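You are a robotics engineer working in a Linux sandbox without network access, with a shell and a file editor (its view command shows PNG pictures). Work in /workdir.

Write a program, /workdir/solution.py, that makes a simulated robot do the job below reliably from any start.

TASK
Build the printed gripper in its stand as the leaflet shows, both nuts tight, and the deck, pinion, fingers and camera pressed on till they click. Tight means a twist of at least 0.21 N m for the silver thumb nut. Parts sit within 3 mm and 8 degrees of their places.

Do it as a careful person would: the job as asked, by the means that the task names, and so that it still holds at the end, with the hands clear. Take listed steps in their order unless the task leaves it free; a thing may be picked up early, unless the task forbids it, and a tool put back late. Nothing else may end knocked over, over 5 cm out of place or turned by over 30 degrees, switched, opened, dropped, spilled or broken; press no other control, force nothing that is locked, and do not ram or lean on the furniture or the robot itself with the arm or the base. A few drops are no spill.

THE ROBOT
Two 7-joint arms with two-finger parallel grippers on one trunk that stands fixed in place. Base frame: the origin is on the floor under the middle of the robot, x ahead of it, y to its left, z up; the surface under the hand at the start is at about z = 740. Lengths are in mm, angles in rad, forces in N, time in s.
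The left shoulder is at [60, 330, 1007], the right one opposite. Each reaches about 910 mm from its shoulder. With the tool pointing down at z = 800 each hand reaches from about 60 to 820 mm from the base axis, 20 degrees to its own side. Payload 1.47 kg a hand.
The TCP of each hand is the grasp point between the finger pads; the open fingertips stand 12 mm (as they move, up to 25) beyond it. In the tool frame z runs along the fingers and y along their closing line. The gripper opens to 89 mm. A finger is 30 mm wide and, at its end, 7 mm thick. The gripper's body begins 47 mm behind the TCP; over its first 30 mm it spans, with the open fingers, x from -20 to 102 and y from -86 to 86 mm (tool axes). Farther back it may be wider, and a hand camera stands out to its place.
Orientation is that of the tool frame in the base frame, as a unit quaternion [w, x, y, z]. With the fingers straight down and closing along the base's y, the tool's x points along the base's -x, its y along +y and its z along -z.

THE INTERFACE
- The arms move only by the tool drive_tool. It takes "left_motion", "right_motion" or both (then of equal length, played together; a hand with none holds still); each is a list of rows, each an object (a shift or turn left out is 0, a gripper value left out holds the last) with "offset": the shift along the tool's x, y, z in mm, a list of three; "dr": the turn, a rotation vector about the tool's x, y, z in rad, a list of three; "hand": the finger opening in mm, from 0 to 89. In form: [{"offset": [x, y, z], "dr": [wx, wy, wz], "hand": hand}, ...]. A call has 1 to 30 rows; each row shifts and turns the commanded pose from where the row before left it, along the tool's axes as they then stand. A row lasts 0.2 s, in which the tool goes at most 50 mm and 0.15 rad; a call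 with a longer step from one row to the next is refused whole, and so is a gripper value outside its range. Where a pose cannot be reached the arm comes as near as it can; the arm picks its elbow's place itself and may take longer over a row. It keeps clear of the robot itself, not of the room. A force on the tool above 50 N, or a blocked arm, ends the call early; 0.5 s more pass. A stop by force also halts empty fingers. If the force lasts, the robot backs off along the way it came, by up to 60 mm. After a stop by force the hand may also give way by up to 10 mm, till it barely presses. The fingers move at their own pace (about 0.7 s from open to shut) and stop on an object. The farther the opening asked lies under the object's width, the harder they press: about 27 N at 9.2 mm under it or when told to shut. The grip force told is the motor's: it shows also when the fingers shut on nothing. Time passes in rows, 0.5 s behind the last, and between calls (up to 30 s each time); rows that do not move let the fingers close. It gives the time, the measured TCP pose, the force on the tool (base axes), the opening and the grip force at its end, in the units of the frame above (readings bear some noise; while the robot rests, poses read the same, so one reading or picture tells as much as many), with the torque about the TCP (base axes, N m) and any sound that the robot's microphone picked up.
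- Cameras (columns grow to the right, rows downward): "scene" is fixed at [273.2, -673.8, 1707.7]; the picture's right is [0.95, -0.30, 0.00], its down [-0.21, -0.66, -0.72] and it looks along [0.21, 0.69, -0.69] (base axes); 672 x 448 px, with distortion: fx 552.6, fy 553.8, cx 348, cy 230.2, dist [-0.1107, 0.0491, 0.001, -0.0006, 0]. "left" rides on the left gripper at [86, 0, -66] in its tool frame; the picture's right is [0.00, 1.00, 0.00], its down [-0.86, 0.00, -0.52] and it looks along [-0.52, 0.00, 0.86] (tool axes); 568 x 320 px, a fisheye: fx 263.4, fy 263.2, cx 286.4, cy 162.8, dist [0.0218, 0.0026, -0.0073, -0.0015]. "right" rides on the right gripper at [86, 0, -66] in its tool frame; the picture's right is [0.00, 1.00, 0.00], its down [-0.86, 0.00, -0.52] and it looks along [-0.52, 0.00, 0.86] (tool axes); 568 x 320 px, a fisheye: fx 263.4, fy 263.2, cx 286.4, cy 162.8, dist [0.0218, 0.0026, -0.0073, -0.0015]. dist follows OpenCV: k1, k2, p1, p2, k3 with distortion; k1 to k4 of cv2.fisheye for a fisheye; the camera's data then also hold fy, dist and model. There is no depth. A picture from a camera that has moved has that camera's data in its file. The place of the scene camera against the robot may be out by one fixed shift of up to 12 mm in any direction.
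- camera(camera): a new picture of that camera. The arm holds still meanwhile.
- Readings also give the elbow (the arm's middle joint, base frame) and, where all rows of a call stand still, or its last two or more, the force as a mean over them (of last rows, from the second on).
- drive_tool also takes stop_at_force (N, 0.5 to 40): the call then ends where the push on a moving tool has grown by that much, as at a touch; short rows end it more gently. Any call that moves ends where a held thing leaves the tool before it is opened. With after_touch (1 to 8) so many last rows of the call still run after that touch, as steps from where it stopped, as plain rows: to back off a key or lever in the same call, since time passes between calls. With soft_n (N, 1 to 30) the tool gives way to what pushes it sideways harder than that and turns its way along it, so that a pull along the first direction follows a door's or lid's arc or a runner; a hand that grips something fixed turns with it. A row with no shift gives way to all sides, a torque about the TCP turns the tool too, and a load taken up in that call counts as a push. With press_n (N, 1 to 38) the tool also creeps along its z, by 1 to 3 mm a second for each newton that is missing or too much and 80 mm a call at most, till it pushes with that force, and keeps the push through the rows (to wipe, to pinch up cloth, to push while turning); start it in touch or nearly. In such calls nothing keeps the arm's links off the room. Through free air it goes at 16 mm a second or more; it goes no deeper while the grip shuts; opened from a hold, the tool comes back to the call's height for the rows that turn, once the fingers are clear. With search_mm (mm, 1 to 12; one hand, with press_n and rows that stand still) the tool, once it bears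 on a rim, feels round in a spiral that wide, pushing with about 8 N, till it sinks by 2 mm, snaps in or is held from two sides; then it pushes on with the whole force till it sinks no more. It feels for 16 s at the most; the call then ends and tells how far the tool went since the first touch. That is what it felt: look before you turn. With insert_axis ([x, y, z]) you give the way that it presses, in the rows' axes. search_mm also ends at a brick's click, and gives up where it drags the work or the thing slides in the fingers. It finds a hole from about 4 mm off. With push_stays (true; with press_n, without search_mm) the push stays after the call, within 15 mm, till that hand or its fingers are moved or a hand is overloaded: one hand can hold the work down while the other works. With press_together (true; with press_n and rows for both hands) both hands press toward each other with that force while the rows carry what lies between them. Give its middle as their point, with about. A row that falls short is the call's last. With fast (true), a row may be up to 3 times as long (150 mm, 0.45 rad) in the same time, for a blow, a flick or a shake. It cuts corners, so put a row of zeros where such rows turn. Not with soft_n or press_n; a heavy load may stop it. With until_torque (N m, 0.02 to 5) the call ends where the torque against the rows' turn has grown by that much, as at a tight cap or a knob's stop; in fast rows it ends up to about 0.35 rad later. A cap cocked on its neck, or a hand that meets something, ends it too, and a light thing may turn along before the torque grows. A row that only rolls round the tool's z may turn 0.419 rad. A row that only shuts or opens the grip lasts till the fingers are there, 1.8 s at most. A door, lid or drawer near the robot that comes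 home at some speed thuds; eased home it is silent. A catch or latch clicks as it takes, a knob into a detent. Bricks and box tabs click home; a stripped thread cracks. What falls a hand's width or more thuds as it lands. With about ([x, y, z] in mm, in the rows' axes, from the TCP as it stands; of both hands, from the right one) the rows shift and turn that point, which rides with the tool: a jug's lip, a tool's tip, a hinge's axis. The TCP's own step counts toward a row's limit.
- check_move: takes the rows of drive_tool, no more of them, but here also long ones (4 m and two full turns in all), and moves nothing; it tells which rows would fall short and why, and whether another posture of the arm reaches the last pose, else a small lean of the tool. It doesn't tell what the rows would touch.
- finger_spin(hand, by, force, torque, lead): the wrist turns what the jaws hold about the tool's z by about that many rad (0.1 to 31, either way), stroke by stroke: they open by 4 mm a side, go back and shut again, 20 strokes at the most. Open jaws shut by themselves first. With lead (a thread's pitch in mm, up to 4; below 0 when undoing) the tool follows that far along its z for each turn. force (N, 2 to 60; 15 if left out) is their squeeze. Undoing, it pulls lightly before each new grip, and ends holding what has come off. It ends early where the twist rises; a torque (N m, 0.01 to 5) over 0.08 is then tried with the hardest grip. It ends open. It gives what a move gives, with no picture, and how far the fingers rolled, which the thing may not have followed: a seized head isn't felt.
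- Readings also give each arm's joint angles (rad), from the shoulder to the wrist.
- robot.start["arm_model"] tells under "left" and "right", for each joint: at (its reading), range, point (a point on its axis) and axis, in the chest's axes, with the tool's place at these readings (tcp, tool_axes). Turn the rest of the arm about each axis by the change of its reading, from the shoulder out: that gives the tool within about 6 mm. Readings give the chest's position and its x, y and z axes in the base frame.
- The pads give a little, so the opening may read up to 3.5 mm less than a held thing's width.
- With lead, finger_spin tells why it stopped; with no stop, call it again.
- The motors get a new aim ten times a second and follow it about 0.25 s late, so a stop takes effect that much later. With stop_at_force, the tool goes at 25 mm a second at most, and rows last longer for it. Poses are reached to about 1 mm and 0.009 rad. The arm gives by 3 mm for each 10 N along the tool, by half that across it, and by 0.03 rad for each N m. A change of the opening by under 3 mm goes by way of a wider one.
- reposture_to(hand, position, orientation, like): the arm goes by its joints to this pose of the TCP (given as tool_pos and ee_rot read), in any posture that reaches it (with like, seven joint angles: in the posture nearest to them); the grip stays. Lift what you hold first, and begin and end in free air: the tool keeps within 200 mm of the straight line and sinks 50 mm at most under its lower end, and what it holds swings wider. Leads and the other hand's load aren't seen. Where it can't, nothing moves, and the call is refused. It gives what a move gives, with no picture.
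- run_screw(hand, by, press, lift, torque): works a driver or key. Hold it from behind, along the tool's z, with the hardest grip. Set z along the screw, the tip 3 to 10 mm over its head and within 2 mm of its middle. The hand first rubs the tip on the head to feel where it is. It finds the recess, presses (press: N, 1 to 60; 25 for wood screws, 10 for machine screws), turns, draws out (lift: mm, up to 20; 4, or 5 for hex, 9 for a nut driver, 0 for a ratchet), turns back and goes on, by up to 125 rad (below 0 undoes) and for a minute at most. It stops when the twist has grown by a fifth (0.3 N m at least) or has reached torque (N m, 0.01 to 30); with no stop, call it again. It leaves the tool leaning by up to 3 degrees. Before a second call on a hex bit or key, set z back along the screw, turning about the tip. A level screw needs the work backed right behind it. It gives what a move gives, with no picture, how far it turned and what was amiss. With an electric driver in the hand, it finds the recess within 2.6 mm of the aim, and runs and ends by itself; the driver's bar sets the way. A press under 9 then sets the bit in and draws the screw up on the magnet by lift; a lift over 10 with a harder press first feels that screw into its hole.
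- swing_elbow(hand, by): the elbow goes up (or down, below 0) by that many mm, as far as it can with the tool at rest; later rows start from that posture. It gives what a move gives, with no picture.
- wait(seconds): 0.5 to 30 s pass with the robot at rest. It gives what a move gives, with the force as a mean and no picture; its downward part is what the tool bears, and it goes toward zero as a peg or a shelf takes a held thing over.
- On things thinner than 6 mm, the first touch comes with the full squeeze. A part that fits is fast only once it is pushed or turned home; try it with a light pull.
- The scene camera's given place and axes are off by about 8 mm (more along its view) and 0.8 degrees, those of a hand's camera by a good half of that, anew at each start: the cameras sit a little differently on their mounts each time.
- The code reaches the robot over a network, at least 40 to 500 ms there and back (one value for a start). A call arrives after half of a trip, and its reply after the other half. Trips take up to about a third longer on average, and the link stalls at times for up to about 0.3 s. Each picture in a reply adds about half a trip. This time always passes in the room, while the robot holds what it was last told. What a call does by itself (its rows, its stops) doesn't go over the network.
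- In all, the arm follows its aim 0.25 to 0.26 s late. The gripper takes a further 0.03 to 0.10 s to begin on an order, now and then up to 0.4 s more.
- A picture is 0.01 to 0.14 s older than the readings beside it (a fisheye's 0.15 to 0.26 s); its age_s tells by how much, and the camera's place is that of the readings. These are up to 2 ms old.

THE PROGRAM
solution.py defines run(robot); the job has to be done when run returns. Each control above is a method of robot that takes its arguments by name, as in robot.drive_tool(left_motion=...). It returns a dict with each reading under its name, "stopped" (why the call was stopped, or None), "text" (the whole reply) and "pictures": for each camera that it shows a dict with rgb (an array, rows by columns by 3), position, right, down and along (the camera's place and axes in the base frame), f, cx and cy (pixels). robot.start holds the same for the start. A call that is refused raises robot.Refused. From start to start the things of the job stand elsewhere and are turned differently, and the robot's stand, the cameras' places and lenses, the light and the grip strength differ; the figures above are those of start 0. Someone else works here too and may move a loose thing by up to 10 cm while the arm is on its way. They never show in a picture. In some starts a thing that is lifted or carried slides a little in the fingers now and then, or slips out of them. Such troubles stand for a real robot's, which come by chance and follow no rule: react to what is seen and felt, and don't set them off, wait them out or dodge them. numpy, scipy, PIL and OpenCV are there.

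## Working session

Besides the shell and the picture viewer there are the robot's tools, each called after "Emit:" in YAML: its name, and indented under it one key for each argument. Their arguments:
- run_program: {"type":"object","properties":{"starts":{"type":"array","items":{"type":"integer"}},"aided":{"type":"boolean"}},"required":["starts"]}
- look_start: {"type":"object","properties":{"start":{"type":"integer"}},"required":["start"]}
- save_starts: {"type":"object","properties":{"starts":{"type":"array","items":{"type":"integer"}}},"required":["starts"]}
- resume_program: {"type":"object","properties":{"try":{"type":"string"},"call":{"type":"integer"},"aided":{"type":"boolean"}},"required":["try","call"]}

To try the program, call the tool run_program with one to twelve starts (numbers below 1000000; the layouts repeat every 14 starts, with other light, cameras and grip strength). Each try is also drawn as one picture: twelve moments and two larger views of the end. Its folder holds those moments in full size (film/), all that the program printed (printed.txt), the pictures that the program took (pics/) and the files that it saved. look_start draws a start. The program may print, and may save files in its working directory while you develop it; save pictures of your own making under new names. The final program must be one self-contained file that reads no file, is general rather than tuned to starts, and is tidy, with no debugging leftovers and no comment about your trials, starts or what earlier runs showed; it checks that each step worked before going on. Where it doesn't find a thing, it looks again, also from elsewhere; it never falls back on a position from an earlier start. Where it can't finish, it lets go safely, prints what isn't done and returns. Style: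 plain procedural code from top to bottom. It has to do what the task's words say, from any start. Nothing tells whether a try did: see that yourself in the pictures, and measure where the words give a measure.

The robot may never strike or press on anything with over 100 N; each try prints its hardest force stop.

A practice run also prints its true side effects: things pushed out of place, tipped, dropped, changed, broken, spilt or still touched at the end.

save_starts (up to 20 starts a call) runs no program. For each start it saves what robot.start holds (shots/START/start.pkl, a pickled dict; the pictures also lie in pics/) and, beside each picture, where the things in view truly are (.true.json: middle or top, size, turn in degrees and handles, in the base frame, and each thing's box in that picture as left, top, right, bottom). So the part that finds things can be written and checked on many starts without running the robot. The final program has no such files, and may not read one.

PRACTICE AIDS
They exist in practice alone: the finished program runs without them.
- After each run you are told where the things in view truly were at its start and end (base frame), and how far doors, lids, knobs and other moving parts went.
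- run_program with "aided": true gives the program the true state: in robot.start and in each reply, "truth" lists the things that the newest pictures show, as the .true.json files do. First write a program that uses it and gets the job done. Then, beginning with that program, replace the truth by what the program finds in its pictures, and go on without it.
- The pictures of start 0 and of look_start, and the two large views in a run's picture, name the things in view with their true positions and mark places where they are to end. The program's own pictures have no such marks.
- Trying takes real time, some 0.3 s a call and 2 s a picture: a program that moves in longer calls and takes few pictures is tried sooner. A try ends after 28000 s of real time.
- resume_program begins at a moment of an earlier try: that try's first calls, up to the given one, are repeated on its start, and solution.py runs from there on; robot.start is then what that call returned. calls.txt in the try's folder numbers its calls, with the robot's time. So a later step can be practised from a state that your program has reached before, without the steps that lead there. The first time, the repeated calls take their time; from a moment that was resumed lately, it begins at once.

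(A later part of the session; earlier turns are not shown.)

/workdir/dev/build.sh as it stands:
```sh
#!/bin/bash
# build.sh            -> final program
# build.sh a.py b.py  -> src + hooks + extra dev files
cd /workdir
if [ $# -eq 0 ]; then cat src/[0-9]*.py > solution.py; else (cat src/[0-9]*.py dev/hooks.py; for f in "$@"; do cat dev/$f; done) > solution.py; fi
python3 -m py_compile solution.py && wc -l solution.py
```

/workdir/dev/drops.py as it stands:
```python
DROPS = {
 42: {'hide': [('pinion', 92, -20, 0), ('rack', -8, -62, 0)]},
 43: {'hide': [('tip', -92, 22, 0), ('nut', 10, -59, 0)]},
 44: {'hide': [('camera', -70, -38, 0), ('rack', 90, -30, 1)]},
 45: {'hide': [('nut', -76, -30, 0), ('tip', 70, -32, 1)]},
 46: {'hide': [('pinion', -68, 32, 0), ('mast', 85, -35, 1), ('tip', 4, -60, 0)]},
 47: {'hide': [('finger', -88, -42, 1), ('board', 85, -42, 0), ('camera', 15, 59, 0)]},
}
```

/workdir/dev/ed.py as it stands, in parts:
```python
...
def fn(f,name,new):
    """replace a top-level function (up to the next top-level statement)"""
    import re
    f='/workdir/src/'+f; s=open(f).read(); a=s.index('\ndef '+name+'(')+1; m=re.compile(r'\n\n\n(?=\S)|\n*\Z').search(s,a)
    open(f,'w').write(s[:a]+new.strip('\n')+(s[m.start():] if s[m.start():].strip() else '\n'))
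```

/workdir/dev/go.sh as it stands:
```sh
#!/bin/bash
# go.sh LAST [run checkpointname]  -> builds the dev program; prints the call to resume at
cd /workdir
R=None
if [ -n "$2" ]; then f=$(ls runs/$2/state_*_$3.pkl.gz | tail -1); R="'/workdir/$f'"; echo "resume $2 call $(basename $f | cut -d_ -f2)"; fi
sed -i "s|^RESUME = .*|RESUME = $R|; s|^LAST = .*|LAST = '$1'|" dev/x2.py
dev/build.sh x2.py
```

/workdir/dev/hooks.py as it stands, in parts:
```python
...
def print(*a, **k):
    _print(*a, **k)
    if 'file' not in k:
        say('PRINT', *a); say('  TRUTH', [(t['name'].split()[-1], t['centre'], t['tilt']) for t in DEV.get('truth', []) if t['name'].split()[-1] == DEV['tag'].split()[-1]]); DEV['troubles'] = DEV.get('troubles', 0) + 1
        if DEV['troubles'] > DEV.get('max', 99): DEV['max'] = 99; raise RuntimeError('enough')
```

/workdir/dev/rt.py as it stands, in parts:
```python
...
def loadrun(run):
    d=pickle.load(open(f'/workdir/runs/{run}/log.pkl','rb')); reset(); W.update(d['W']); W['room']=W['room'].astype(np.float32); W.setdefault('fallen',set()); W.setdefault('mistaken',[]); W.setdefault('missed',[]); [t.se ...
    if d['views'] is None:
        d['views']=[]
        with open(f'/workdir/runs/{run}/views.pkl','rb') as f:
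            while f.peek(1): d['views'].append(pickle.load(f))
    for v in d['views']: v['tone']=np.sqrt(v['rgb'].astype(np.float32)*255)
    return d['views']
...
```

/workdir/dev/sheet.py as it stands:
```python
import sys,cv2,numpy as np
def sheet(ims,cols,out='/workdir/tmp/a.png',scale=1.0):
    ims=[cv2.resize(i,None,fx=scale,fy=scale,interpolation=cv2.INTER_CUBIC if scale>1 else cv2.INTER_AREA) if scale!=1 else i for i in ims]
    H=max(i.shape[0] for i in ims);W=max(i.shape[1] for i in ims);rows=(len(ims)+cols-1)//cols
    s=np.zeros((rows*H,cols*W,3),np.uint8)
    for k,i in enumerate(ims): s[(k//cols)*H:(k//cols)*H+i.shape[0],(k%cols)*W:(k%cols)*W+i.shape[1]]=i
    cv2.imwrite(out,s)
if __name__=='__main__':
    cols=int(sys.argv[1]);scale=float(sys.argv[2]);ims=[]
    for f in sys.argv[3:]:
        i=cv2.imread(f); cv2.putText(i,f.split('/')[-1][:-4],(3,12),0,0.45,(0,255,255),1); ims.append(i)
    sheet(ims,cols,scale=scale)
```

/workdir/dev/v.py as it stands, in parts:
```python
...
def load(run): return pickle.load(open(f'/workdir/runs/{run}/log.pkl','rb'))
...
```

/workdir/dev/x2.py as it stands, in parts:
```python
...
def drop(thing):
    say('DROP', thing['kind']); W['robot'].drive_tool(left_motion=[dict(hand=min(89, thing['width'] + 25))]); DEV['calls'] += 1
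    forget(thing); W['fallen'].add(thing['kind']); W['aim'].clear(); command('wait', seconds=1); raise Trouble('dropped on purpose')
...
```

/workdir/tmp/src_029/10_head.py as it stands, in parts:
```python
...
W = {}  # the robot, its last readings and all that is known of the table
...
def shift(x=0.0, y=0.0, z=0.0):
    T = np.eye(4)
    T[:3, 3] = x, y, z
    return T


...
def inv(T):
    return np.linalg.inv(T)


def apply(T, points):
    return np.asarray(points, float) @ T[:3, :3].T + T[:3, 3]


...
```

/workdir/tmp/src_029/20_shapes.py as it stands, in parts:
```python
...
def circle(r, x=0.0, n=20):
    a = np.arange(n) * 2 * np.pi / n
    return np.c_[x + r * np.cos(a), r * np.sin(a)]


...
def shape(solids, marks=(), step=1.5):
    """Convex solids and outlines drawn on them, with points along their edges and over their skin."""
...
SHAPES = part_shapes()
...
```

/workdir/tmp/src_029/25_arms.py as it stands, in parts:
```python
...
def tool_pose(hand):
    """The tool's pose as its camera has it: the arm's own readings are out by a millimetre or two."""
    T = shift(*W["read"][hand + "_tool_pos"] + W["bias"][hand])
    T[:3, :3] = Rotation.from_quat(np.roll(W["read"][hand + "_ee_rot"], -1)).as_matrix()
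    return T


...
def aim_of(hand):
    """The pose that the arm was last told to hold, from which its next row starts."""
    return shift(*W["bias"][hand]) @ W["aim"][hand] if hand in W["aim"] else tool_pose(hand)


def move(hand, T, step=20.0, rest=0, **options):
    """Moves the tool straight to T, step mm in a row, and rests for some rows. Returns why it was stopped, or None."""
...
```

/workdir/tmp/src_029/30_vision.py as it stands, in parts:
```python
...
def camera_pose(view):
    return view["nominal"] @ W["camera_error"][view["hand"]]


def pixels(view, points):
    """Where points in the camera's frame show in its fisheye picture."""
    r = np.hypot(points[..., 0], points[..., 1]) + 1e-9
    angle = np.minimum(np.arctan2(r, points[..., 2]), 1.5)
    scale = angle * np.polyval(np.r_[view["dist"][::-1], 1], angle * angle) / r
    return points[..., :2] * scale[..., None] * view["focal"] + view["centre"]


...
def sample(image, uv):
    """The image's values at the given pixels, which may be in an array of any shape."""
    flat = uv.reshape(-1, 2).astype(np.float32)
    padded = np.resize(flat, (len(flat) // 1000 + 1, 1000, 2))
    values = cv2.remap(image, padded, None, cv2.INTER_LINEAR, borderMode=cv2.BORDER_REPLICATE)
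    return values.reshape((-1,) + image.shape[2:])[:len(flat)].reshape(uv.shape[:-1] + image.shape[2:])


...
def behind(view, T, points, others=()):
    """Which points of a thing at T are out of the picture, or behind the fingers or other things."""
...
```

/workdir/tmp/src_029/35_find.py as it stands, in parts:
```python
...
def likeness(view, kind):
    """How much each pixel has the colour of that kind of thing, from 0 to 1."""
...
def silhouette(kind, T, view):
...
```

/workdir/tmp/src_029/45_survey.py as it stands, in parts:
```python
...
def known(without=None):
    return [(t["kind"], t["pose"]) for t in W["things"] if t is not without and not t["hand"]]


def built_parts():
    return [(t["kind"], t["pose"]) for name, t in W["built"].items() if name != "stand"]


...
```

```bash
cd /workdir; cat src/60_build.py
```

```text
# ---------------------------------------------------------------- building

# The leaflet's steps: the part, what it sits on and where, and the height over its seat at which it can first touch.
STEPS = (("case", "stand", shift(z=8), 8),
         ("motor", "case", shift(z=5), 43),
         ("deck", "case", shift(z=42), 23),
         ("pinion", "deck", shift(z=6.2), 17),
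         ("back rack", "deck", shift(9, 16.5, 6.2), 13),
         ("front rack", "deck", HALF_TURN @ shift(9, 16.5, 6.2), 13),
         ("cover", "deck", shift(z=18.8), 26),
         ("right nut", "deck", shift(74, 0, 23.8), 7),
         ("left nut", "deck", shift(-74, 0, 23.8), 7),
         ("right finger", "back rack", shift(18.3, -7, 22), 16),
         ("left finger", "front rack", shift(18.3, -7, 22), 16),
         ("right tip", "right finger", shift(-8.1, -9.6, 35.7), 23),
         ("left tip", "left finger", shift(-8.1, -9.6, 35.7), 23),
         ("board", "deck", shift(0, 36.5, 3.3), 13),
         ("mast", "deck", shift(0, -38.1, 3.3), 13),
         ("camera", "mast", shift(z=49.5), 10))
LAST_STEP = {step[0].split()[-1]: index for index, step in enumerate(STEPS)}
CLICKING = ("deck", "pinion", "finger", "camera")
PUSHES = dict(deck=(6, 10), board=())  # these are held far from where they bear, and would turn between the pads
NEARLY_HOME = dict(deck=4.5, board=4.5)  # so they are let go at up to this height over their seat
WOBBLY = ("rack", "finger", "mast")
NUT_TORQUE, NUT_TIGHT = 0.3, 0.23  # the twist asked for, and the least that counts as tight
NUT_PITCH, NUT_RUN = 1.0, 28  # a nut turns more than so many rad on its way down


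def kind_of(name):
    return name.split()[-1]


def loose_parts(kind):
    return [t for t in W["things"] if t["kind"] == kind and not t["fixed"] and not t["hand"]]


def find_stand(views):
    """Finds the stand, and from close pictures of it the cameras' true places. Tells whether all that fits."""
    x, y = table_grid()[..., 0], table_grid()[..., 1]
    fits = candidates("stand", views, (x > 400) & (x < 800) & (y > -100) & (y < 400), 4)
    if not fits:
        return False
    stand = nearest_twin("stand", max(fits, key=lambda f: f[0])[1], turn(z=-90))
    aim = stand[:3, 3] + [0, 0, 10]
    close = [look_at("left", aim, 185, [(yaw, pitch), (yaw, 25)])
             for yaw, pitch in ((225, -15), (270, 0), (315, 20), (180, 5), (135, -15), (90, 0), (45, 20))]
    close += [look_at("right", aim, 240, [(yaw, 15), (yaw, 30), (yaw, 45)]) for yaw in (270, 225, 180)]
    close += [view for view in views if view["hand"] == "right" and shown("stand", stand, view) > 0.8]
    W["stand"], support = calibrate(stand, list(filter(None, close)))
    return support > 0.35


def get_ready():
    """Finds the stand, the cameras' true places, the room and all parts."""
    for offset in (0, 30, -30):
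        W["camera_error"] = {hand: np.eye(4) for hand in HANDS}
        views = survey_views(offset)
        if find_stand(views):
            break
    else:
        raise Trouble("the stand was not found")
    W["table"] = W["stand"][2, 3]
    W["built"]["stand"] = add_thing("stand", W["stand"], fixed=True)
    find_bounds(views)
    find_things(views)
    if any(map(missing, COUNTS)):
        views += survey_views(offset + 40)
        find_things(views)
    for kind, T in known():
        if kind == "cover" and T[2, 3] > W["table"] + 5:
            add_thing("rest", raised(T, -REST_HEIGHT), fixed=True)
    map_room(views)


def plan_use(goal, thing, pose):
    """How a part that lies at that pose is taken for its goal; or None."""
    if is_toppled(thing["kind"], pose) or is_under_deck(thing["kind"], pose):
        return None
    if thing["kind"] == "board":
        return plan_turn(thing, pose)
    return plan_direct(thing, pose, [goal @ turn(z=a) for a in range(0, 360, PERIODS.get(thing["kind"], 360) or 30)])


def plan_ahead(thing, pose):
    """The same for the last step that takes such a part, with the gripper built up to there."""
    things, goals, index = W["things"], dict(stand=W["stand"]), LAST_STEP[thing["kind"]]
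    for name, on, offset, _ in STEPS:
        goals[name] = goals[on] @ offset
    used_up = {kind_of(s[0]) for s in STEPS[:index]} - {thing["kind"]}
    W["things"] = [t for t in things if t["kind"] not in used_up]
    for name, *_ in STEPS[:index]:
        add_thing(kind_of(name), goals[name], fixed=True)
    plan = plan_use(goals[STEPS[index][0]], thing, pose)
    W["things"] = things
    return plan


def make_room():
    """Moves aside the parts near the stand that would be out of the hands' reach once the deck is on."""
    for thing in [t for kind, index in LAST_STEP.items() if index > LAST_STEP["deck"] for t in loose_parts(kind)]:
        useful = functools.partial(plan_ahead, thing)
        for _ in range(3):
            near = any(t is thing for t in W["things"]) and apart(thing["pose"], W["stand"]) < 220
            plan = plan_fetch(thing, useful) if near and not useful(thing["pose"]) else None
            if plan is None:
                break
            fetch(thing, plan)


def gap_to(thing, other, pose):
    """How far a thing is from the other one at that pose, seen from above."""
    a, b = (apply(T, SHAPES[t["kind"]]["skin"])[:, :2] for t, T in ((thing, thing["pose"]), (other, pose)))
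    return spatial.distance.cdist(a, b).min()


def plans_for(kind, goal):
    """Ways toward having a part of that kind in the hand: take one, fetch one, or move a neighbour out of the way."""
    loose = sorted(loose_parts(kind), key=lambda t: apart(t["pose"], goal))
    if not loose:
        raise Trouble(f"no {kind} was seen")
    for thing in [t for t in W["things"] if t["perched"]]:
        yield thing, plan_fetch(thing, lambda P: True)
    for thing in loose:
        yield thing, plan_use(goal, thing, thing["pose"])
    for thing in loose:
        yield thing, plan_fetch(thing, functools.partial(plan_use, goal, thing))
    pairs = [(gap_to(thing, other, other["pose"]), thing, other)
             for thing in loose for k in LAST_STEP for other in loose_parts(k) if other is not thing]
    for gap, thing, other in sorted(pairs, key=lambda p: p[0]):
        if gap < 100:
            yield other, plan_fetch(other, lambda P: gap_to(thing, other, P) > gap + 30 and plan_ahead(other, P),
                                    shunned=[thing])


def pick_up(kind, goal):
    """Gets a part of that kind into the left hand, upright. Returns it and its goal."""
    for _ in range(8):
        thing, plan = next((p for p in plans_for(kind, goal) if p[1]), (None, None))
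        if plan is None:
            raise Trouble(f"no hand can take the {kind} as it lies")
        if "landing" in plan:
            fetch(thing, plan)
        elif take(thing, plan):
            if kind == "board":
                hand_over(thing)
            return thing, plan.get("goal", goal)
    raise Trouble(f"the {kind} could not be taken")


def line_up(thing, support, offset, depth):
    """Holds the part over its place and looks at both. Returns the part's goal as that picture has it."""
    goal = support["pose"] @ offset
    travel("left", hovering(goal @ inv(thing["in_hand"]), loaded_skin("left"), skyline(), depth + 30))
    view = look("left")
    check_hold(thing, view)
    others = known(support) + [(thing["kind"], view["tool"] @ thing["in_hand"])]
    freedom = (1, 1, 0, 1, 1, 0.5) if support["kind"] in WOBBLY else (0.5, 0.5, 0, 0, 0, 0.3)
    T, fit = refine(support["kind"], support["pose"], [view], freedom, others, (3, 2, 1.5, 1, 1))
    if fit < 0.4:
        return goal
    mouth = apply(T @ offset, [0, 0, depth]) - apply(goal, [0, 0, depth])
    return shift(*mouth[:2]) @ goal @ turn(z=wrap(heading(T) - heading(support["pose"])))


def off_seat(thing, goal):
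    """From its goal to where the held part is."""
    return (tool_pose("left") @ thing["in_hand"] - goal)[:3, 3]


def press(force):
    """Presses straight down with the left hand, giving way to the sides, and takes the load off again."""
    command("drive_tool", left_motion=[dict(offset=[0, 0, 0])] * 7, press_n=force, soft_n=2)
    relax("left")


def push_home(thing, goal, depth):
    """Pushes a part that bears on something while it sinks, harder only once it is well in. Tells whether it is in."""
    kind, seated = thing["kind"], False
    forces = list(PUSHES.get(kind, (10, 20, 30) if kind in CLICKING else (10, 20)))
    while "snap" not in W["heard"]:
        off = off_seat(thing, goal)
        if np.hypot(*off[:2]) > 3.5 or off[2] < -4:
            return seated and kind not in CLICKING
        seated = off[2] < NEARLY_HOME.get(kind, 2.5)
        home = off[2] < (-3 if kind in CLICKING else 1)
        if home or not forces or forces[0] > 10 and off[2] > min(depth - 3, 6):
            return seated
        press(forces[0])
        if off[2] - off_seat(thing, goal)[2] < 2:
            forces.pop(0)
    return True


def feel_in(thing, goal, depth):
    """Lowers the held part into its place, aiming anew while it lands on the rim. Tells whether it is in."""
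    spots = np.mgrid[-3:3.1:0.25, -3:3.1:0.25].transpose(1, 2, 0)
    chance, load = np.exp(-0.5 * np.linalg.norm(spots, axis=2) ** 2), load_on("left")
    for attempt in range(4):
        aim = spots[np.unravel_index(ndimage.gaussian_filter(chance, 2).argmax(), chance.shape)]
        T = shift(*aim) @ goal @ inv(thing["in_hand"])
        carry("left", raised(T, depth + 4), step=4, stop_at_force=5)
        W["heard"] = ""
        move("left", raised(T, -5), step=max(1.0, (depth + 9) / 29), stop_at_force=5)
        landed = off_seat(thing, goal)
        if thing["kind"] == "nut":
            if np.hypot(*landed[:2]) < 0.75 + 0.2 * attempt and 3 < landed[2] < 7.5:
                return True
        elif push_home(thing, goal, depth):
            return True
        else:
            chance *= 0.1 + ramp(np.linalg.norm(spots - landed[:2], axis=2), 0.3, 1.5)
        if is_caught("left", load):
            if thing["kind"] != "nut":
                press(30)
            return True
        carry("left", raised(aim_of("left"), max(0, depth + 4 - off_seat(thing, goal)[2])), step=4)
    return False


def press_deck(deck):
    """Presses the deck down over the case's pegs with the fingertips till it clicks."""
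    ready_grip("left", 40)
    grips = [deck["pose"] @ grip_at((0, 0, 18.8), 0, 40, angle) for angle in ACROSS_X]
    T = min(grips, key=lambda T: abs(wrap(heading(T) - heading(tool_pose("left")))))
    travel("left", raised(T, 35))
    carry("left", raised(T, 8), step=4, stop_at_force=5)
    move("left", raised(T, -8), step=1, stop_at_force=5)
    for force in (10, 20, 30):
        if "snap" not in W["heard"]:
            press(force)
    rise("left")


def spin_nut(by, force, torque):
    """Turns the nut between the left hand's fingers. Returns how far they rolled, and the twist that stopped them."""
    rolled, stopped = 0.0, ""
    for _ in range(8):
        if not stopped and abs(rolled) < abs(by) - 1:
            reply = command("finger_spin", hand="left", by=float(np.clip(by - rolled, -31, 31)), force=force,
                            torque=torque, lead=float(np.sign(by) * NUT_PITCH))
            rolled, stopped = rolled + reply["fingers rolled"], reply["stopped"] or ""
    relax("left")
    slipping = re.search(r"at about ([\d.]+) N m", stopped)
    return rolled, torque if "rose to the torque" in stopped else float(slipping[1]) if slipping else 0.0


def tighten():
    """Spins the nut down its stud. One that binds on the way is undone and started anew. Returns the twist reached."""
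    start, rolled = aim_of("left"), 0.0
    for _ in range(4):
        more, twist = spin_nut(120, 15, NUT_TORQUE)
        rolled += more
        if rolled > 200 or rolled > NUT_RUN and twist >= NUT_TIGHT:
            break
        if twist and rolled <= NUT_RUN:
            spin_nut(-rolled - 4, 40, 2 * NUT_TORQUE)
            move("left", start, step=1, stop_at_force=5)
            set_grip("left", 35)
            rolled = twist = 0.0
    return twist


def seen_at(thing, goal, views):
    """The pose of a built-in part near its goal, and how well it fits the pictures."""
    freedom = (1, 1, 0, 0, 0, 2 * (PERIODS.get(thing["kind"]) != 0))
    T, fit = refine(thing["kind"], goal, views, (1, 1, 1, 1, 1, freedom[5]), known(thing))
    return refine(thing["kind"], goal, views, freedom, known(thing))[0], fit * (np.linalg.norm((T - goal)[:3, 3]) < 3.5)


def is_astray(thing, goal, views):
    """Whether the pictures show a part clearly better beside or above its goal than at it."""
    kind, middle = thing["kind"], SHAPES[thing["kind"]]["middle"]
    at_goal, _ = judge(kind, goal, views, known(thing), (1, 1, 1, 2, 2, 2))
    score, T = climb(kind, goal, views, known(thing))
    return len(views) > 1 and score > at_goal + 0.15 and np.linalg.norm(apply(T, middle) - apply(goal, middle)) > 4.5


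def put_in(thing, goal, support, depth):
    """Puts the part that the left hand holds in its place, and checks that it sits there."""
    kind, offset = thing["kind"], inv(support["pose"]) @ goal
    for _ in range(3):
        goal = line_up(thing, support, offset, depth)
        if feel_in(thing, goal, depth):
            break
    else:
        W["fallen"].add(kind)
        raise Trouble(f"the {kind} did not go in")
    let_go("left", 3.5)
    thing.update(pose=goal, fixed=True, perched=False)
    twist = tighten() if kind == "nut" else 0
    rise("left")
    if kind == "deck" and "snap" not in W["heard"]:
        press_deck(thing)
    felt = twist > 0 or "snap" in W["heard"]
    views = [look("left")] + ([] if felt else views_around(goal[:3, 3] + [0, 0, 15], 180, (225, 135)))
    pose, fit = seen_at(thing, goal, views)
    if not felt and (fit < 0.3 or kind == "nut" or is_astray(thing, goal, views)):
        forget(thing)
        W["fallen"].add(kind)
        raise Trouble(f"the {kind} does not sit in its place")
    thing["pose"] = pose if fit >= 0.3 else goal
    thing["done"] = twist >= NUT_TIGHT if kind == "nut" else felt or kind not in CLICKING


def start_up(robot):
    W.update(robot=robot, read=robot.start, arms=robot.start["arm_model"],
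             chest=np.array(robot.start["chest position"]), bias={hand: np.zeros(3) for hand in HANDS},
             table=740.0, room=np.full(FLOOR_CELLS, 805.0, np.float32), wood={},
             things=[], built={}, fallen=set(), mistaken=[], missed=[], aim={}, heard="", at_work=None)


def lower_and_leave(thing):
    """Lowers a held part straight down till it rests on something, and leaves it there."""
    hand = thing["hand"]
    height = apply(tool_pose(hand), loaded_skin(hand))[:, 2].min() - W["table"]
    move(hand, raised(aim_of(hand), -height - 4), step=3, stop_at_force=4)
    let_go(hand, 4)
    W["fallen"].add(thing["kind"])
    rise(hand)


def free_hands():
    """Lifts the hands clear, sets down what they hold and opens them."""
    for hand in HANDS:
        relax(hand)
        thing = held_by(hand)
        if thing is None:
            set_grip(hand, opening_of(hand) + 8)
        keep_clear(hand, loaded_skin(hand))
        if thing is not None:
            kind, G = thing["kind"], inv(thing["in_hand"])
            as_held = tool_pose(hand) @ thing["in_hand"]
            rests = upright_rests(kind) + side_rests(kind) + [laid(kind, shift(*-as_held[:3, 3]) @ as_held)]
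            landings = (plan_landing(hand, thing, G, thing["width"], rest, lambda P: True)
                        for rest in rests if lean(rest @ G @ DOWN) < MOST_TILT)
            landing = next(filter(None, landings), None)
            if landing is None:
                lower_and_leave(thing)
            else:
                set_down(thing, *landing)


def look_again(offset, kind, goal):
    """Finds the loose parts anew, and has a close look at those that may have fallen."""
    for hand in HANDS:
        ready_grip(hand, 89)
    find_things(survey_views(offset))
    for thing in [t for k in LAST_STEP for t in loose_parts(k)]:
        if thing["kind"] in W["fallen"] or is_toppled(thing["kind"], thing["pose"]):
            study(thing)
    if missing(kind) > 0:
        find_fallen(kind, goal)
    W["fallen"] = {k for k in W["fallen"] if missing(k) > 0}


def build_step(name, on, offset, depth):
    """Does one step of the leaflet. After any trouble it looks at the table anew and starts the step over."""
    kind, support = kind_of(name), W["built"][on]
    for attempt in range(7):
        try:
            if attempt:
                free_hands()
                look_again(30 * (attempt % 2), kind, support["pose"] @ offset)
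            if name in ("case", "deck"):
                make_room()
            thing, goal = pick_up(kind, support["pose"] @ offset)
            put_in(thing, goal, support, depth)
            W["built"][name] = thing
            return
        except SETBACKS as trouble:
            print(f"{name}: {trouble}")
    raise Trouble(f"the {name} could not be put in")


def clear_hands():
    """Leaves both hands empty and away from the work."""
    for _ in range(4):
        try:
            free_hands()
            for hand in HANDS:
                travel(hand, PARKED[hand])
            return
        except SETBACKS as trouble:
            print(f"clearing the hands: {trouble}")
    for thing in filter(None, map(held_by, HANDS)):
        with contextlib.suppress(*SETBACKS):
            lower_and_leave(thing)


def run(robot):
    start_up(robot)
    try:
        get_ready()
        for step in STEPS:
            build_step(*step)
    except SETBACKS as trouble:
        print(f"Stopped: {trouble}.")
    clear_hands()
    undone = [name for name, *_ in STEPS if not W["built"].get(name, {}).get("done")]
    print("Not done: " + ", ".join(undone) + "." if undone else "The gripper is built.")
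```

```bash
cd /workdir; cat dev/x2.py; cat dev/q6.py
```

```text
RESUME = None
MAX = 14
LAST = 'camera'
DROPS = {}
try: exec(open('/workdir/dev/drops.py').read())
except OSError: pass
START = int(os.getcwd().split('start')[-1]) if 'start' in os.getcwd() else -1
MINE = dict(DROPS.get(START, {})); RNG = np.random.default_rng(START + 7)
def drop(thing):
    say('DROP', thing['kind']); W['robot'].drive_tool(left_motion=[dict(hand=min(89, thing['width'] + 25))]); DEV['calls'] += 1
    forget(thing); W['fallen'].add(thing['kind']); W['aim'].clear(); command('wait', seconds=1); raise Trouble('dropped on purpose')
_line_up = line_up
def line_up(thing, support, offset, depth):
    how = MINE.pop(DEV['tag'], None)
    if how == 'b':
        x, y = free_spots(thing, ())[0]; T = shift(x, y, W['table'] + 125) @ turn(z=RNG.uniform(120, 240)) @ turn(y=RNG.uniform(35, 60)) @ turn(x=RNG.uniform(-15, 15)) @ DOWN
        travel('left', T); drop(thing)
    goal = _line_up(thing, support, offset, depth)
    if how == 'c': thing['in_hand'] = thing['in_hand'] @ shift(RNG.choice([-6.3, 6.3])); say('SHIFTED')
    if how == 'a':
        move('left', shift(*RNG.uniform(-6, 6, 2)) @ aim_of('left')); drop(thing)
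    return goal
_cmd2 = command
def command(name, **a):
    r = _cmd2(name, **a)
    if name == 'finger_spin' and a['by'] > 0 and MINE.pop('bind', None): r['stopped'] = 'the twist at the wrist rose to the torque asked for'; say('BIND')
    return r
_make_room = make_room
def make_room():
    if 'hidden' not in DEV: _make_room()
def hide(kind, x, y, side):
    for _ in range(3):
        try:
            thing = min((t for t in loose_parts(kind) if not t.get('hidden')), key=lambda t: apart(t['pose'], W['stand'])); skin = SHAPES[kind]['skin']
            grounds = terrain(2, thing), skyline(thing)
            for plan in itertools.islice(ways_to_fetch(thing, thing['pose'], (side_rests if side else upright_rests)(kind)), 60):
                rest, w = plan['rest'], plan['width']; G = inv(rest) @ raised(rest @ plan['release'], drop_at(rest @ plan['release'], w))
                P = next((P for a in RNG.permutation(24) * 15 for P in [W['stand'] @ shift(x, y) @ turn(z=a) @ rest] if headroom(apply(P, skin), grounds[0]) > -1 and workable(plan['hand'], P @ G, w, 4, grounds, apply(inv(G), skin)) is not None), None)
                if P is not None: break
            else: return say('HIDE no way', kind)
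            if take(thing, plan):
                set_down(thing, P, P @ G); thing['hidden'] = True; return say('HIDDEN', kind, six(inv(W['stand']) @ P).round())
        except Trouble as e: say('HIDE', e); free_hands(); look_again(0, kind, W['stand'])
def run(robot):
    import traceback
    DEV['max'] = MAX
    try:
        if RESUME: resume(robot, RESUME)
        else:
            start_up(robot); DEV['tag'] = 'ready'; get_ready(); dump(); checkpoint('ready')
        for step in STEPS:
            if step[0] in W['built'] or step[1] not in W['built']: continue
            DEV['tag'] = step[0]; say('=====', step[0])
            if step[0] == 'deck' and 'hide' in MINE:
                make_room(); DEV['hidden'] = 1
                for h in MINE['hide']: hide(*h)
            if step[0] == 'pinion':
                for t in [t for t in W['things'] if t.get('hidden')]: forget(t); W['fallen'].add(t['kind'])
            try: build_step(*step)
            except Trouble as e:
                print('FAILED', e); dump()
                if step[0] in ('motor', 'pinion', 'cover'): break
                free_hands(); continue
            told(step[0].split()[-1]); dump(); checkpoint(step[0].replace(' ', ''))
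            if step[0] == LAST: break
        clear_hands()
        DEV['max'] = 99; print('undone', [name for name, *_ in STEPS if not W["built"].get(name, {}).get("done")])
    except Exception:
        DEV['max'] = 99; say(traceback.format_exc()); print(traceback.format_exc()[-200:])
    dump()
import rt
from rt import *
import time
V=loadrun('029_start45'); views=V[125:131]; W['things']=[dict(t) for t in views[0]['things']]; others=known(); W['read']=pickle.load(open('/workdir/shots/0/start.pkl','rb'))
print([p.round() for p in colour_peaks('tip',views)])
place=np.array([574,93,760.]); kind='tip'
directions = sorted((d for d in itertools.product((-1, 0, 1), repeat=3) if any(d)), key=np.linalg.norm)
tilts = tilted_poses(kind, [d / np.linalg.norm(d) for d in directions])
rests = [(raised(T, 20 - apply(T, SHAPES[kind]["middle"])[2]), period) for T, period in tilts]
near = best_views(kind, shift(*place[:2], W["table"]) @ rests[0][0], views, 3, others)
s,T=search(kind, place, 10, near, rests, others, freedom=FREE); print(s,len(near),apply(T,SHAPES[kind]['middle']),lean(T),[round(shown(kind,T,v,others),2) for v in views])
sheet([draw(v,[(kind,T)],230,others=others,pad=70) for v in views],6,'/workdir/tmp/o.png')
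```

```bash
cd /workdir; cat dev/k5.py; cat dev/rt.py; cat dev/ed.py; ls runs | tr '\n' ' '
```

```text
import rt
from rt import *
import time,sys,re
def cases(run):
    L=open(f'/workdir/runs/{run}/dev.txt').read().split('\n'); pics=[]; out=[]; tag=None
    for l in L:
        m=re.search(r'picture (\d+):(.*)',l)
        if m: pics.append(int(m[1])); tag=m[2]
        if '] find_fallen' in l and tag not in [o[1] for o in out]: out.append((pics[-6:],tag))
    return out
def trial(run, idx, name):
    V=loadrun(run); views=[V[i] for i in idx]; W['things']=[dict(t) for t in views[0]['things']]; others=known(); kind=kind_of(name); W['read']=pickle.load(open('/workdir/shots/0/start.pkl','rb'))
    st=[s for s in STEPS if s[0]==name][0]; goal=W['built'][st[1]]['pose']@st[2]
    rt.views_around=lambda *a: views
    t=time.time(); find_fallen(kind,goal); P=[t for t in W['things'] if t['perched']]
    print(run,kind,f'{time.time()-t:.0f}s',[(round(p['score'],2),apply(p['pose'],SHAPES[kind]['middle']).round(),round(lean(p['pose']))) for p in P], [(t['centre'],t['tilt']) for t in views[-1]['truth'] if t['name'].endswith(kind)],flush=True)
    if P:
        t=time.time(); pl=plan_fetch(P[0],lambda P:True); print('   plan',pl and (pl['hand'],pl['width'],round(lean(P[0]['pose']@pl['grip']@DOWN)),six(inv(np.eye(4))@pl['grip']).round(),lean(pl['landing'][0])),f'{time.time()-t:.0f}s')
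    return [draw(v,[(kind,p['pose']) for p in P],270,others=others) for v in views[:5]] if P else []
ims=[]
for run in sys.argv[1:]:
    for idx,name in cases(run): ims+=trial(run,idx,name)
sheet(ims,5,'/workdir/tmp/o.png')
"""dev: load the run-time code with stubs, and logged pictures as views"""
import glob,pickle,json,os
os.environ['OMP_NUM_THREADS']='1'
for _f in sorted(glob.glob('/workdir/src/[0-9]*.py')): exec(compile(open(_f).read(),_f,'exec'))
from sheet import sheet
np.set_printoptions(precision=2,suppress=True,linewidth=170)
def reset(): W.clear(); W.update(bias={h:np.zeros(3) for h in HANDS},aim={},camera_error={h:np.eye(4) for h in HANDS},table=740.,wood={})
def setread(h,p,R,w):
    q=Rotation.from_matrix(R).as_quat(); W.setdefault('read',{}).update({h+'_tool_pos':p,h+'_ee_rot':[q[3],*q[:3]],h+'_grip_width':w})
if 'tool_pose' not in globals():
    def tool_pose(h):
        q=W['read'][h+'_ee_rot']; T=shift(*W['read'][h+'_tool_pos']); T[:3,:3]=Rotation.from_quat([*q[1:],q[0]]).as_matrix(); return T
    def opening_of(h): return W['read'][h+'_grip_width']
def logview(d):
    h=d['hand']; setread(h,*d['poses'][h],d['w'][h]); v=as_view(h,d); v['tag']=d['tag']; return v
def startviews(s):
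    st=pickle.load(open(f'/workdir/shots/{s}/start.pkl','rb')); W['read']=st
    return [dict(as_view(h,st['pictures'][h]),tag='start_'+h) for h in HANDS]
def loadlog(run): return [logview(d) for d in pickle.load(open(f'/workdir/runs/{run}/log.pkl','rb')) if d['hand']!='scene']
def truepose(t):
    k=t['name'].split()[-1]; s=SHAPES[k]; R=turn(z=t['yaw'])@(turn(x=90) if t['tilt']==90 else np.eye(4))
    T=shift(*t['centre'])@R@shift(*-s['middle']); 
    if k not in('cover','mast'): T[2,3]+=740-apply(T,s['corners'])[:,2].min()
    return k,T
def truths(s):
    T={}
    for c in ['left','right','scene']:
        for t in json.load(open(f'/workdir/shots/{s%14}/pics/000_{c}.true.json'))['things']: T[(t['name'],tuple(t['centre']))]=t
    return [truepose(t) for t in T.values()]
def draw(view,things,out=None,gamma=.7,others=(),pad=16):
    o=view['rgb'][:,:,::-1]; U=[pixels(view,apply(inv(camera_pose(view))@T,visible_edges(k,T,view,others)[0])) for k,T in things]
    A=np.vstack(U) if U else np.zeros((0,2))
    if out and len(A): c=(A.min(0)+A.max(0))/2;k=out/(np.ptp(A,axis=0).max()+pad);size=(out,out)
    else: c=np.array([284,160]);k=1.5;size=(852,480)
    M=np.array([[-k,0,size[0]/2+k*c[0]],[0,-k,size[1]/2+k*c[1]]])
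    o=(255*(np.clip(cv2.warpAffine(o,M,size,flags=cv2.INTER_CUBIC),0,255)/255)**gamma).astype(np.uint8)
    for u in A@M[:,:2].T+M[:,2]: cv2.circle(o,tuple(np.round(u*8).astype(int)),6,(0,255,0),-1,cv2.LINE_AA,3)
    cv2.putText(o,view.get('tag',''),(3,14),0,0.45,(0,255,255),1); return o
def loadrun(run):
    d=pickle.load(open(f'/workdir/runs/{run}/log.pkl','rb')); reset(); W.update(d['W']); W['room']=W['room'].astype(np.float32); W.setdefault('fallen',set()); W.setdefault('mistaken',[]); W.setdefault('missed',[]); [t.setdefault('perched',False) for t in W['things']]
    if d['views'] is None:
        d['views']=[]
        with open(f'/workdir/runs/{run}/views.pkl','rb') as f:
            while f.peek(1): d['views'].append(pickle.load(f))
    for v in d['views']: v['tone']=np.sqrt(v['rgb'].astype(np.float32)*255)
    return d['views']
def six(T): return np.r_[T[:3,3],rotvec(T)]
def loadcal(s):
    A=loadrun(f'005_start{s}'); S,W['camera_error']=pickle.load(open(f'/workdir/tmp/cal{s}.pkl','rb')); W['table']=S[2,3]; W['wood']={}; W['stand']=S
    for v in A:
        for k in [k for k in v if k in('grid','tints') or isinstance(k,tuple)]: del v[k]
    return [v for v in A if 'survey' in v['tag']],A
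def picviews(run,sel=slice(None),opening=89):
    out=[]
    for f in sorted(f for f in glob.glob(f'/workdir/runs/{run}/pics/*.png') if '/000_' not in f)[sel]:
        h=f.split('_')[-1][:-4]; p=json.load(open(f[:-3]+'json')); p['rgb']=cv2.imread(f)[:,:,::-1].copy()
        W['read'][h+'_grip_width']=opening; out.append(dict(as_view(h,p),tag=f.split('/')[-1][:-4]))
    return out
def ready_from_pics(run):
    """replays get_ready on the pictures of a final-build run"""
    global survey_views,look_at
    class R: start=pickle.load(open('/workdir/shots/0/start.pkl','rb'))
    W.clear(); start_up(R); V=picviews(run,slice(0,19)); a,b=survey_views,look_at
    close={h:[v for v in V[9:] if v['hand']==h] for h in HANDS}; close['left']=close['left'][:7]
    survey_views=lambda o=0:V[:9]; look_at=lambda h,*x:close[h].pop(0) if close[h] else None
    get_ready(); survey_views,look_at=a,b
    return V
def roommap(extra=()):
    g=terrain(1); o=cv2.applyColorMap(np.clip((g-W['table'])*2,0,255).astype(np.uint8),cv2.COLORMAP_VIRIDIS)
    return np.ascontiguousarray(o[::-1,::-1])
def sub(f,a,b,n=1):
    f='/workdir/src/'+f; s=open(f).read(); assert s.count(a)>=1,(f,a); assert n==0 or s.count(a)==n,(f,a,s.count(a)); open(f,'w').write(s.replace(a,b))
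def fn(f,name,new):
    """replace a top-level function (up to the next top-level statement)"""
    import re
    f='/workdir/src/'+f; s=open(f).read(); a=s.index('\ndef '+name+'(')+1; m=re.compile(r'\n\n\n(?=\S)|\n*\Z').search(s,a)
    open(f,'w').write(s[:a]+new.strip('\n')+(s[m.start():] if s[m.start():].strip() else '\n'))
002_start0 003_start2 004_start0 004_start13 004_start2 004_start6 005_start0 005_start1 005_start10 005_start11 005_start2 005_start3 005_start4 005_start5 005_start6 005_start7 005_start8 005_start9 006_start3 006_start6 007_start3 008_start3 009_start3 010_start3 011_start3 012_start3 013_start3 014_start3 015_start3 016_start3 017_start3 018_start3 019_start3 020_start0 020_start1 020_start10 020_start11 020_start12 020_start13 020_start2 020_start4 020_start5 020_start6 020_start8 020_start9 021_start0 021_start10 021_start11 021_start12 021_start13 021_start3 021_start7 021_start8 021_start9 022_start14 022_start15 022_start16 022_start17 022_start18 022_start19 022_start20 022_start22 022_start24 023_start20 023_start21 023_start22 023_start23 023_start25 023_start26 023_start27 023_start28 023_start29 024_start28 024_start29 024_start30 024_start32 024_start36 024_start37 024_start39 024_start40 024_start41 025_start37 026_start100 026_start101 026_start102 026_start103 026_start104 026_start105 026_start106 027_start107 027_start108 027_start109 027_start110 027_start111 027_start112 027_start113 028_start42 028_start43 028_start44 028_start45 028_start46 028_start47 029_start110 029_start112 029_start42 029_start44 029_start45 029_start48 029_start49 
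```

```bash
cd /workdir/dev; cp ../src/45_survey.py ../tmp/45_before.py; R=$(grep -l '\] find_fallen' ../runs/*/dev.txt | cut -d/ -f3 | tr '\n' ' '); echo $R; time timeout 560 python3 k5.py $R 2>&1 | cut -c1-200 > ../tmp/k5_before.txt; cat ../tmp/k5_before.txt
```

```text
021_start10 021_start3 021_start7 021_start8 021_start9 023_start22 023_start28 023_start29 024_start28 024_start29 024_start37 028_start45 028_start46 028_start47 029_start110 029_start45
Traceback (most recent call last):
  File "/workdir/dev/k5.py", line 22, in <module>
    for idx,name in cases(run): ims+=trial(run,idx,name)
                                     ~~~~~^^^^^^^^^^^^^^
  File "/workdir/dev/k5.py", line 12, in trial
    V=loadrun(run); views=[V[i] for i in idx]; W['things']=[dict(t) for t in views[0]['things']]; others=known(); kind=kind_of(name); W['read']=pickle.load(open('/workdir/shots/0/start.pkl','rb'))
  File "/workdir/dev/rt.py", line 43, in loadrun
    with open(f'/workdir/runs/{run}/views.pkl','rb') as f:
         ~~~~^^^^^^^^^^^^^^^^^^^^^^^^^^^^^^^^^^^^^^^
FileNotFoundError: [Errno 2] No such file or directory: '/workdir/runs/021_start10/views.pkl'
real	0m0.590s
user	0m0.389s
sys	0m0.074s
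```

```bash
cd /workdir/dev; R=""; for r in $(grep -l '\] find_fallen' ../runs/*/dev.txt | cut -d/ -f3); do [ -f ../runs/$r/views.pkl ] && R="$R $r"; done; echo $R; df -h /workdir | tail -1; time timeout 560 python3 k5.py $R 2>&1 | cut -c1-200 > ../tmp/k5_before.txt; cat ../tmp/k5_before.txt
```

```text
028_start45 028_start46 028_start47 029_start110 029_start45
/dev/vda        252G  4.6G   77G   6% /
028_start45 nut 11s [] [([575.0, 217.0, 751.0], 0), ([603.0, 66.0, 825.0], 0)]
028_start46 pinion 8s [(np.float64(0.75), array([637., 206., 751.]), 1)] [([637.0, 206.0, 751.0], 0)]
   plan ('left', np.float64(14.506217782649113), 1, array([ 24.,  -0.,  32.,   0., 180.,   0.]), np.float64(0.0)) 5s
028_start47 case 34s [] [([432.0, 128.0, 762.0], 90)]
029_start110 motor 23s [] [([325.0, 363.0, 770.0], 0)]
029_start45 tip 27s [] [([603.0, 121.0, 868.0], 2), ([574.0, 93.0, 760.0], 90)]
real	1m50.619s
user	1m48.354s
sys	0m0.947s
```

```bash
cd /workdir/dev; python3 - <<'E'
from ed import *
fn('45_survey.py','colour_peaks','''
def colour_peaks(kind, views):
    """The places on and around the gripper that show the kind's colour from most of the sides that they are open to."""
    grid = apply(W["stand"], np.mgrid[-132:133:4, -112:113:4, 6:140:4].transpose(1, 2, 3, 0))
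    total = seen = 0.0
    for view in views:
        like = likeness(view, kind)
        for other, T in known():
            mask = silhouette(other, T, view)
            if mask.any() and like[mask > 0].mean() > 0.3:
                like[cv2.dilate(mask, np.ones((5, 5))) > 0] = 0
        clear = ~behind(view, np.eye(4), grid.reshape(-1, 3), [p for p in built_parts() if p[0] == "deck"])
        clear = clear.reshape(grid.shape[:3])
        total, seen = total + clear * sample(like, pixels(view, apply(inv(camera_pose(view)), grid))), seen + clear
    total = ndimage.gaussian_filter((total / np.maximum(seen, 3)) ** 2, np.sort(SHAPES[kind]["size"])[1] / 16)
    peaks = np.argwhere((total == ndimage.maximum_filter(total, 7)) & (total > 0.02))
    return [grid[tuple(p)] for p in sorted(peaks, key=lambda p: -total[tuple(p)])[:4]]
''')
E
cat > q7.py <<'E'
import rt
from rt import *
import time
V=loadrun('029_start45'); views=V[125:131]; W['things']=[dict(t) for t in views[0]['things']]; others=known(); W['read']=pickle.load(open('/workdir/shots/0/start.pkl','rb'))
t=time.time(); print([p.round() for p in colour_peaks('tip',views)], time.time()-t)
ims=[]
for v in views:
    like=likeness(v,'tip')
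    for other, T in known():
        mask = silhouette(other, T, v)
        if mask.any() and like[mask > 0].mean() > 0.3:
            like[cv2.dilate(mask, np.ones((5, 5))) > 0] = 0; print(other,end=' ')
    print()
    o=np.ascontiguousarray(v['rgb'][:,:,::-1]); u=pixels(v,apply(inv(camera_pose(v)),[574,93,760.])); cv2.circle(o,tuple(u.astype(int)),14,(0,255,0),1)
    ims+=[o,cv2.cvtColor((like*255).astype(np.uint8),cv2.COLOR_GRAY2BGR)]
sheet(ims,4,'/workdir/tmp/o.png')
E
python3 q7.py
```

```text
[array([569.,  95., 762.]), array([637., 159., 746.]), array([589., 139., 746.]), array([577., 171., 770.])] 1.8985068798065186
rest finger block 
rest nut finger 
rest tip 
rest tip block 
rest nut mast block 
rest finger block camera 
```

View /workdir/tmp/o.png

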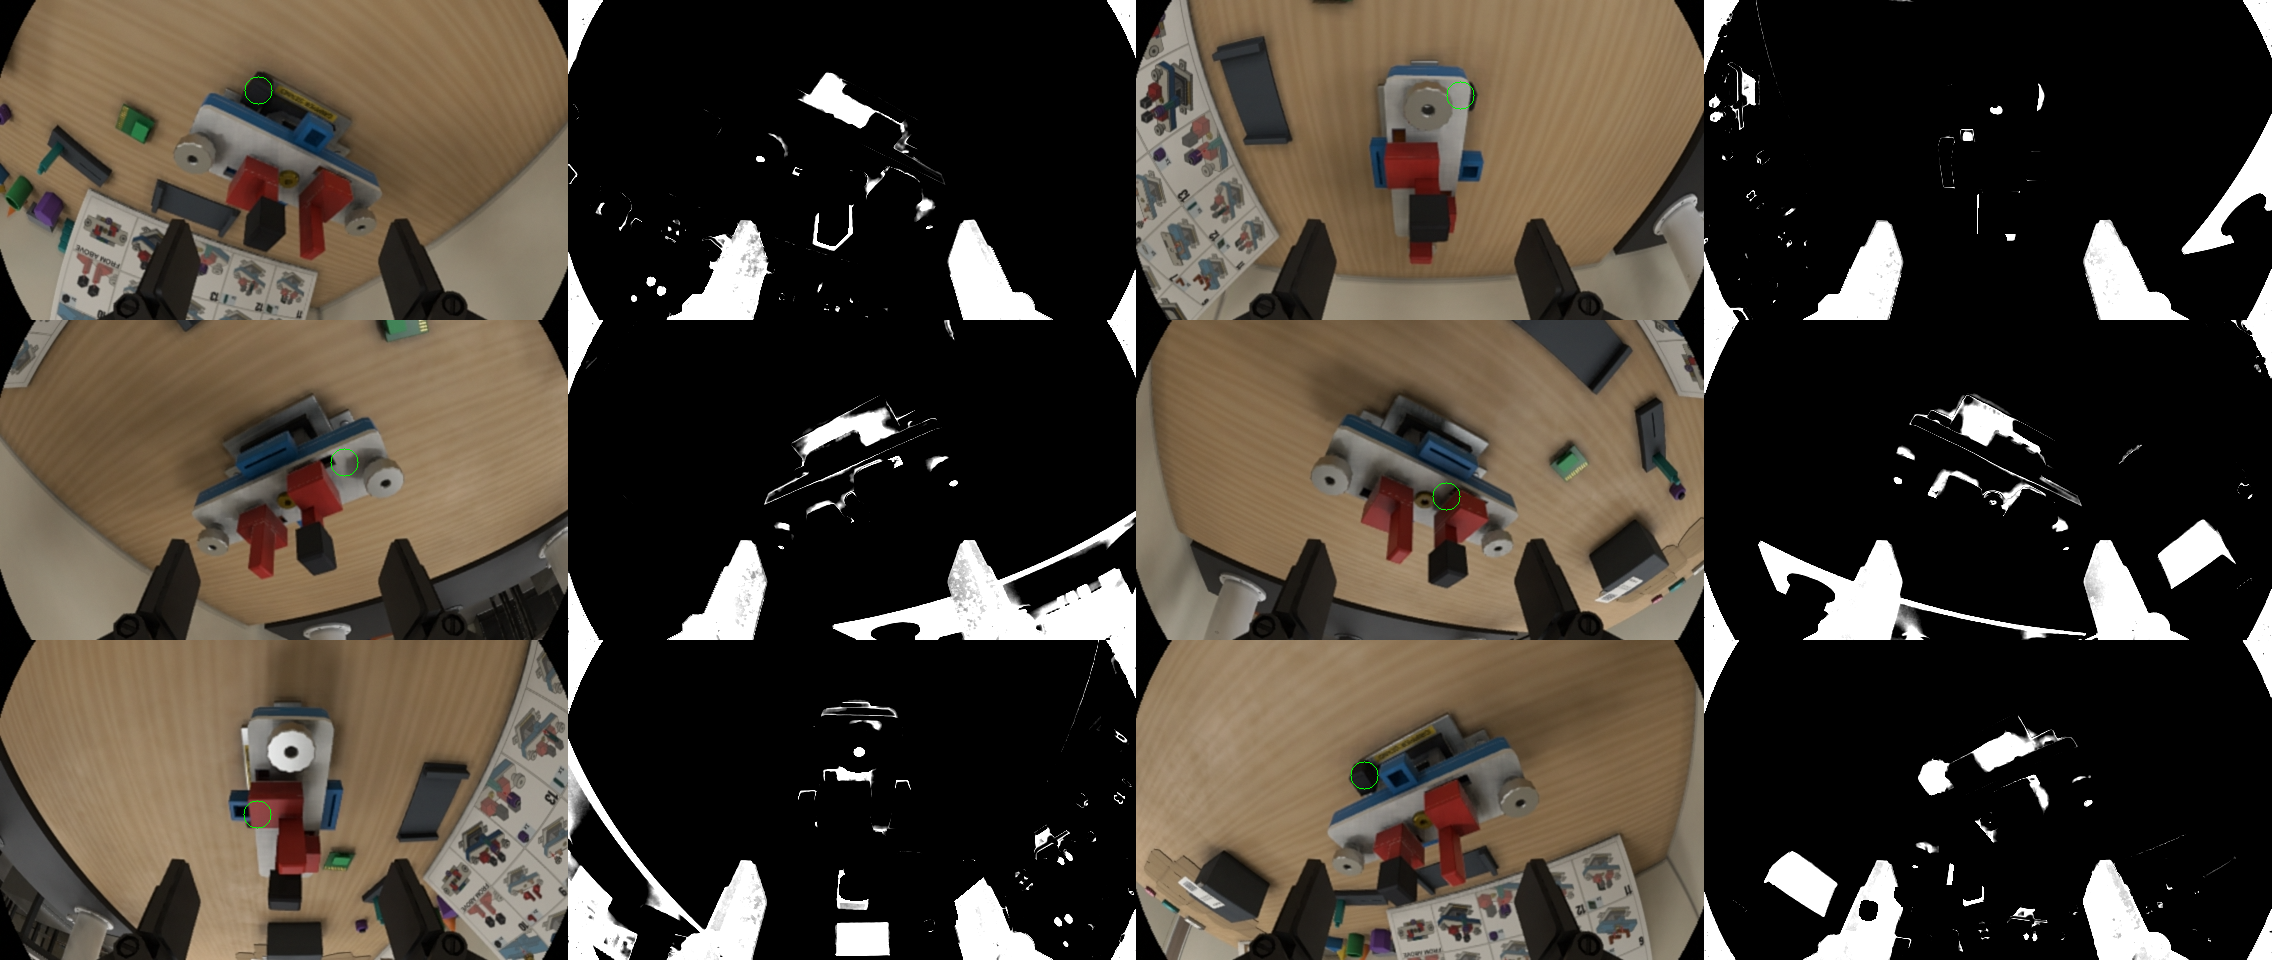

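```bash
cd /workdir/dev; python3 - <<'E'
from ed import *
fn('45_survey.py','colour_peaks','''
def colour_peaks(kind, views):
    """The places on and around the gripper that show the kind's colour from most of the sides that they are open to."""
    grid = apply(W["stand"], np.mgrid[-132:133:4, -112:113:4, 6:140:4].transpose(1, 2, 3, 0))
    screens = [(k, T) for k, T in known() if k in ("stand", "case", "motor", "deck")]
    total = seen = 0.0
    for view in views:
        like = likeness(view, kind)
        for other, T in known():
            mask = silhouette(other, T, view)
            if mask.any() and like[mask > 0].mean() > 0.3:
                like[cv2.dilate(mask, np.ones((5, 5))) > 0] = 0
        clear = ~behind(view, np.eye(4), grid.reshape(-1, 3), screens).reshape(grid.shape[:3])
        total, seen = total + clear * sample(like, pixels(view, apply(inv(camera_pose(view)), grid))), seen + clear
    total = ndimage.gaussian_filter((total / np.maximum(seen, 3)) ** 2, np.sort(SHAPES[kind]["size"])[1] / 16)
    peaks = np.argwhere((total == ndimage.maximum_filter(total, 7)) & (total > 0.02))
    return [grid[tuple(p)] for p in sorted(peaks, key=lambda p: -total[tuple(p)])[:4]]
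''')
E
python3 q7.py | head -1; time timeout 560 python3 k5.py 028_start45 028_start46 029_start45 2>&1 | cut -c1-200; grep -n "find_fallen" ../runs/028_start45/dev.txt | head -3
```

```text
[array([569.,  95., 762.]), array([645., 155., 762.]), array([577., 171., 770.]), array([513., 163., 878.])] 4.013718843460083
028_start45 nut 18s [(np.float64(0.48), array([575., 216., 765.]), 175)] [([575.0, 217.0, 751.0], 0), ([603.0, 66.0, 825.0], 0)]
   plan ('left', np.float64(27.05099555401703), 33, array([ 18.,  11.,   2.,   8., -29.,  29.]), np.float64(90.0)) 4s
028_start46 pinion 17s [(np.float64(0.75), array([637., 206., 751.]), 1)] [([637.0, 206.0, 751.0], 0)]
   plan ('left', np.float64(14.506217782649113), 1, array([ 24.,  -0.,  32.,   0., 180.,   0.]), np.float64(0.0)) 5s
029_start45 tip 34s [(np.float64(0.62), array([575.,  92., 761.]), 3)] [([603.0, 121.0, 868.0], 2), ([574.0, 93.0, 760.0], 90)]
   plan ('left', np.float64(16.800000000000004), 12, array([   0.,   24.,   32.,  119., -119.,   16.]), np.float64(0.0)) 2s
458:[488] find_fallen 12s [] TRUE [([575.0, 217.0, 751.0], 0), ([603.0, 66.0, 825.0], 0)]
511:[554] find_fallen 12s [] TRUE [([575.0, 217.0, 751.0], 0), ([603.0, 66.0, 825.0], 0)]
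574:[632] find_fallen 14s [] TRUE [([575.0, 217.0, 751.0], 0), ([603.0, 66.0, 825.0], 0)]
real	1m20.985s
user	1m20.306s
sys	0m0.595s
```

```bash
cd /workdir; python3 - <<'E'
s=open('dev/x2.py').read()
s=s.replace("""    if how == 'a':
""","""    if isinstance(how, tuple):
        at = (tool_pose('left') @ thing['in_hand'])[:3, 3]; to = apply(W['stand'], [how[0], how[1], 0])
        move('left', shift(*(to - at)[:2], 10) @ aim_of('left')); drop(thing)
    if how == 'a':
""")
open('dev/x2.py','w').write(s)
E
cat > dev/drops.py <<'E'
DROPS = {
 50: {'cover': (10, -45), 'left tip': (45, -45)},
 51: {'cover': (-30, 50), 'pinion': (-45, -42)},
 52: {'back rack': (40, -42), 'right nut': (95, 10), 'camera': (-30, -55)},
 53: {'deck': (20, -50), 'right finger': (-50, -45)},
 54: {'motor': (10, -48), 'mast': (30, -45), 'board': (40, 45)},
 55: {'cover': (75, -30), 'left nut': (-60, 42)},
}
E
dev/go.sh camera; cp -r src tmp/src_030
```

```text
2224 solution.py
```

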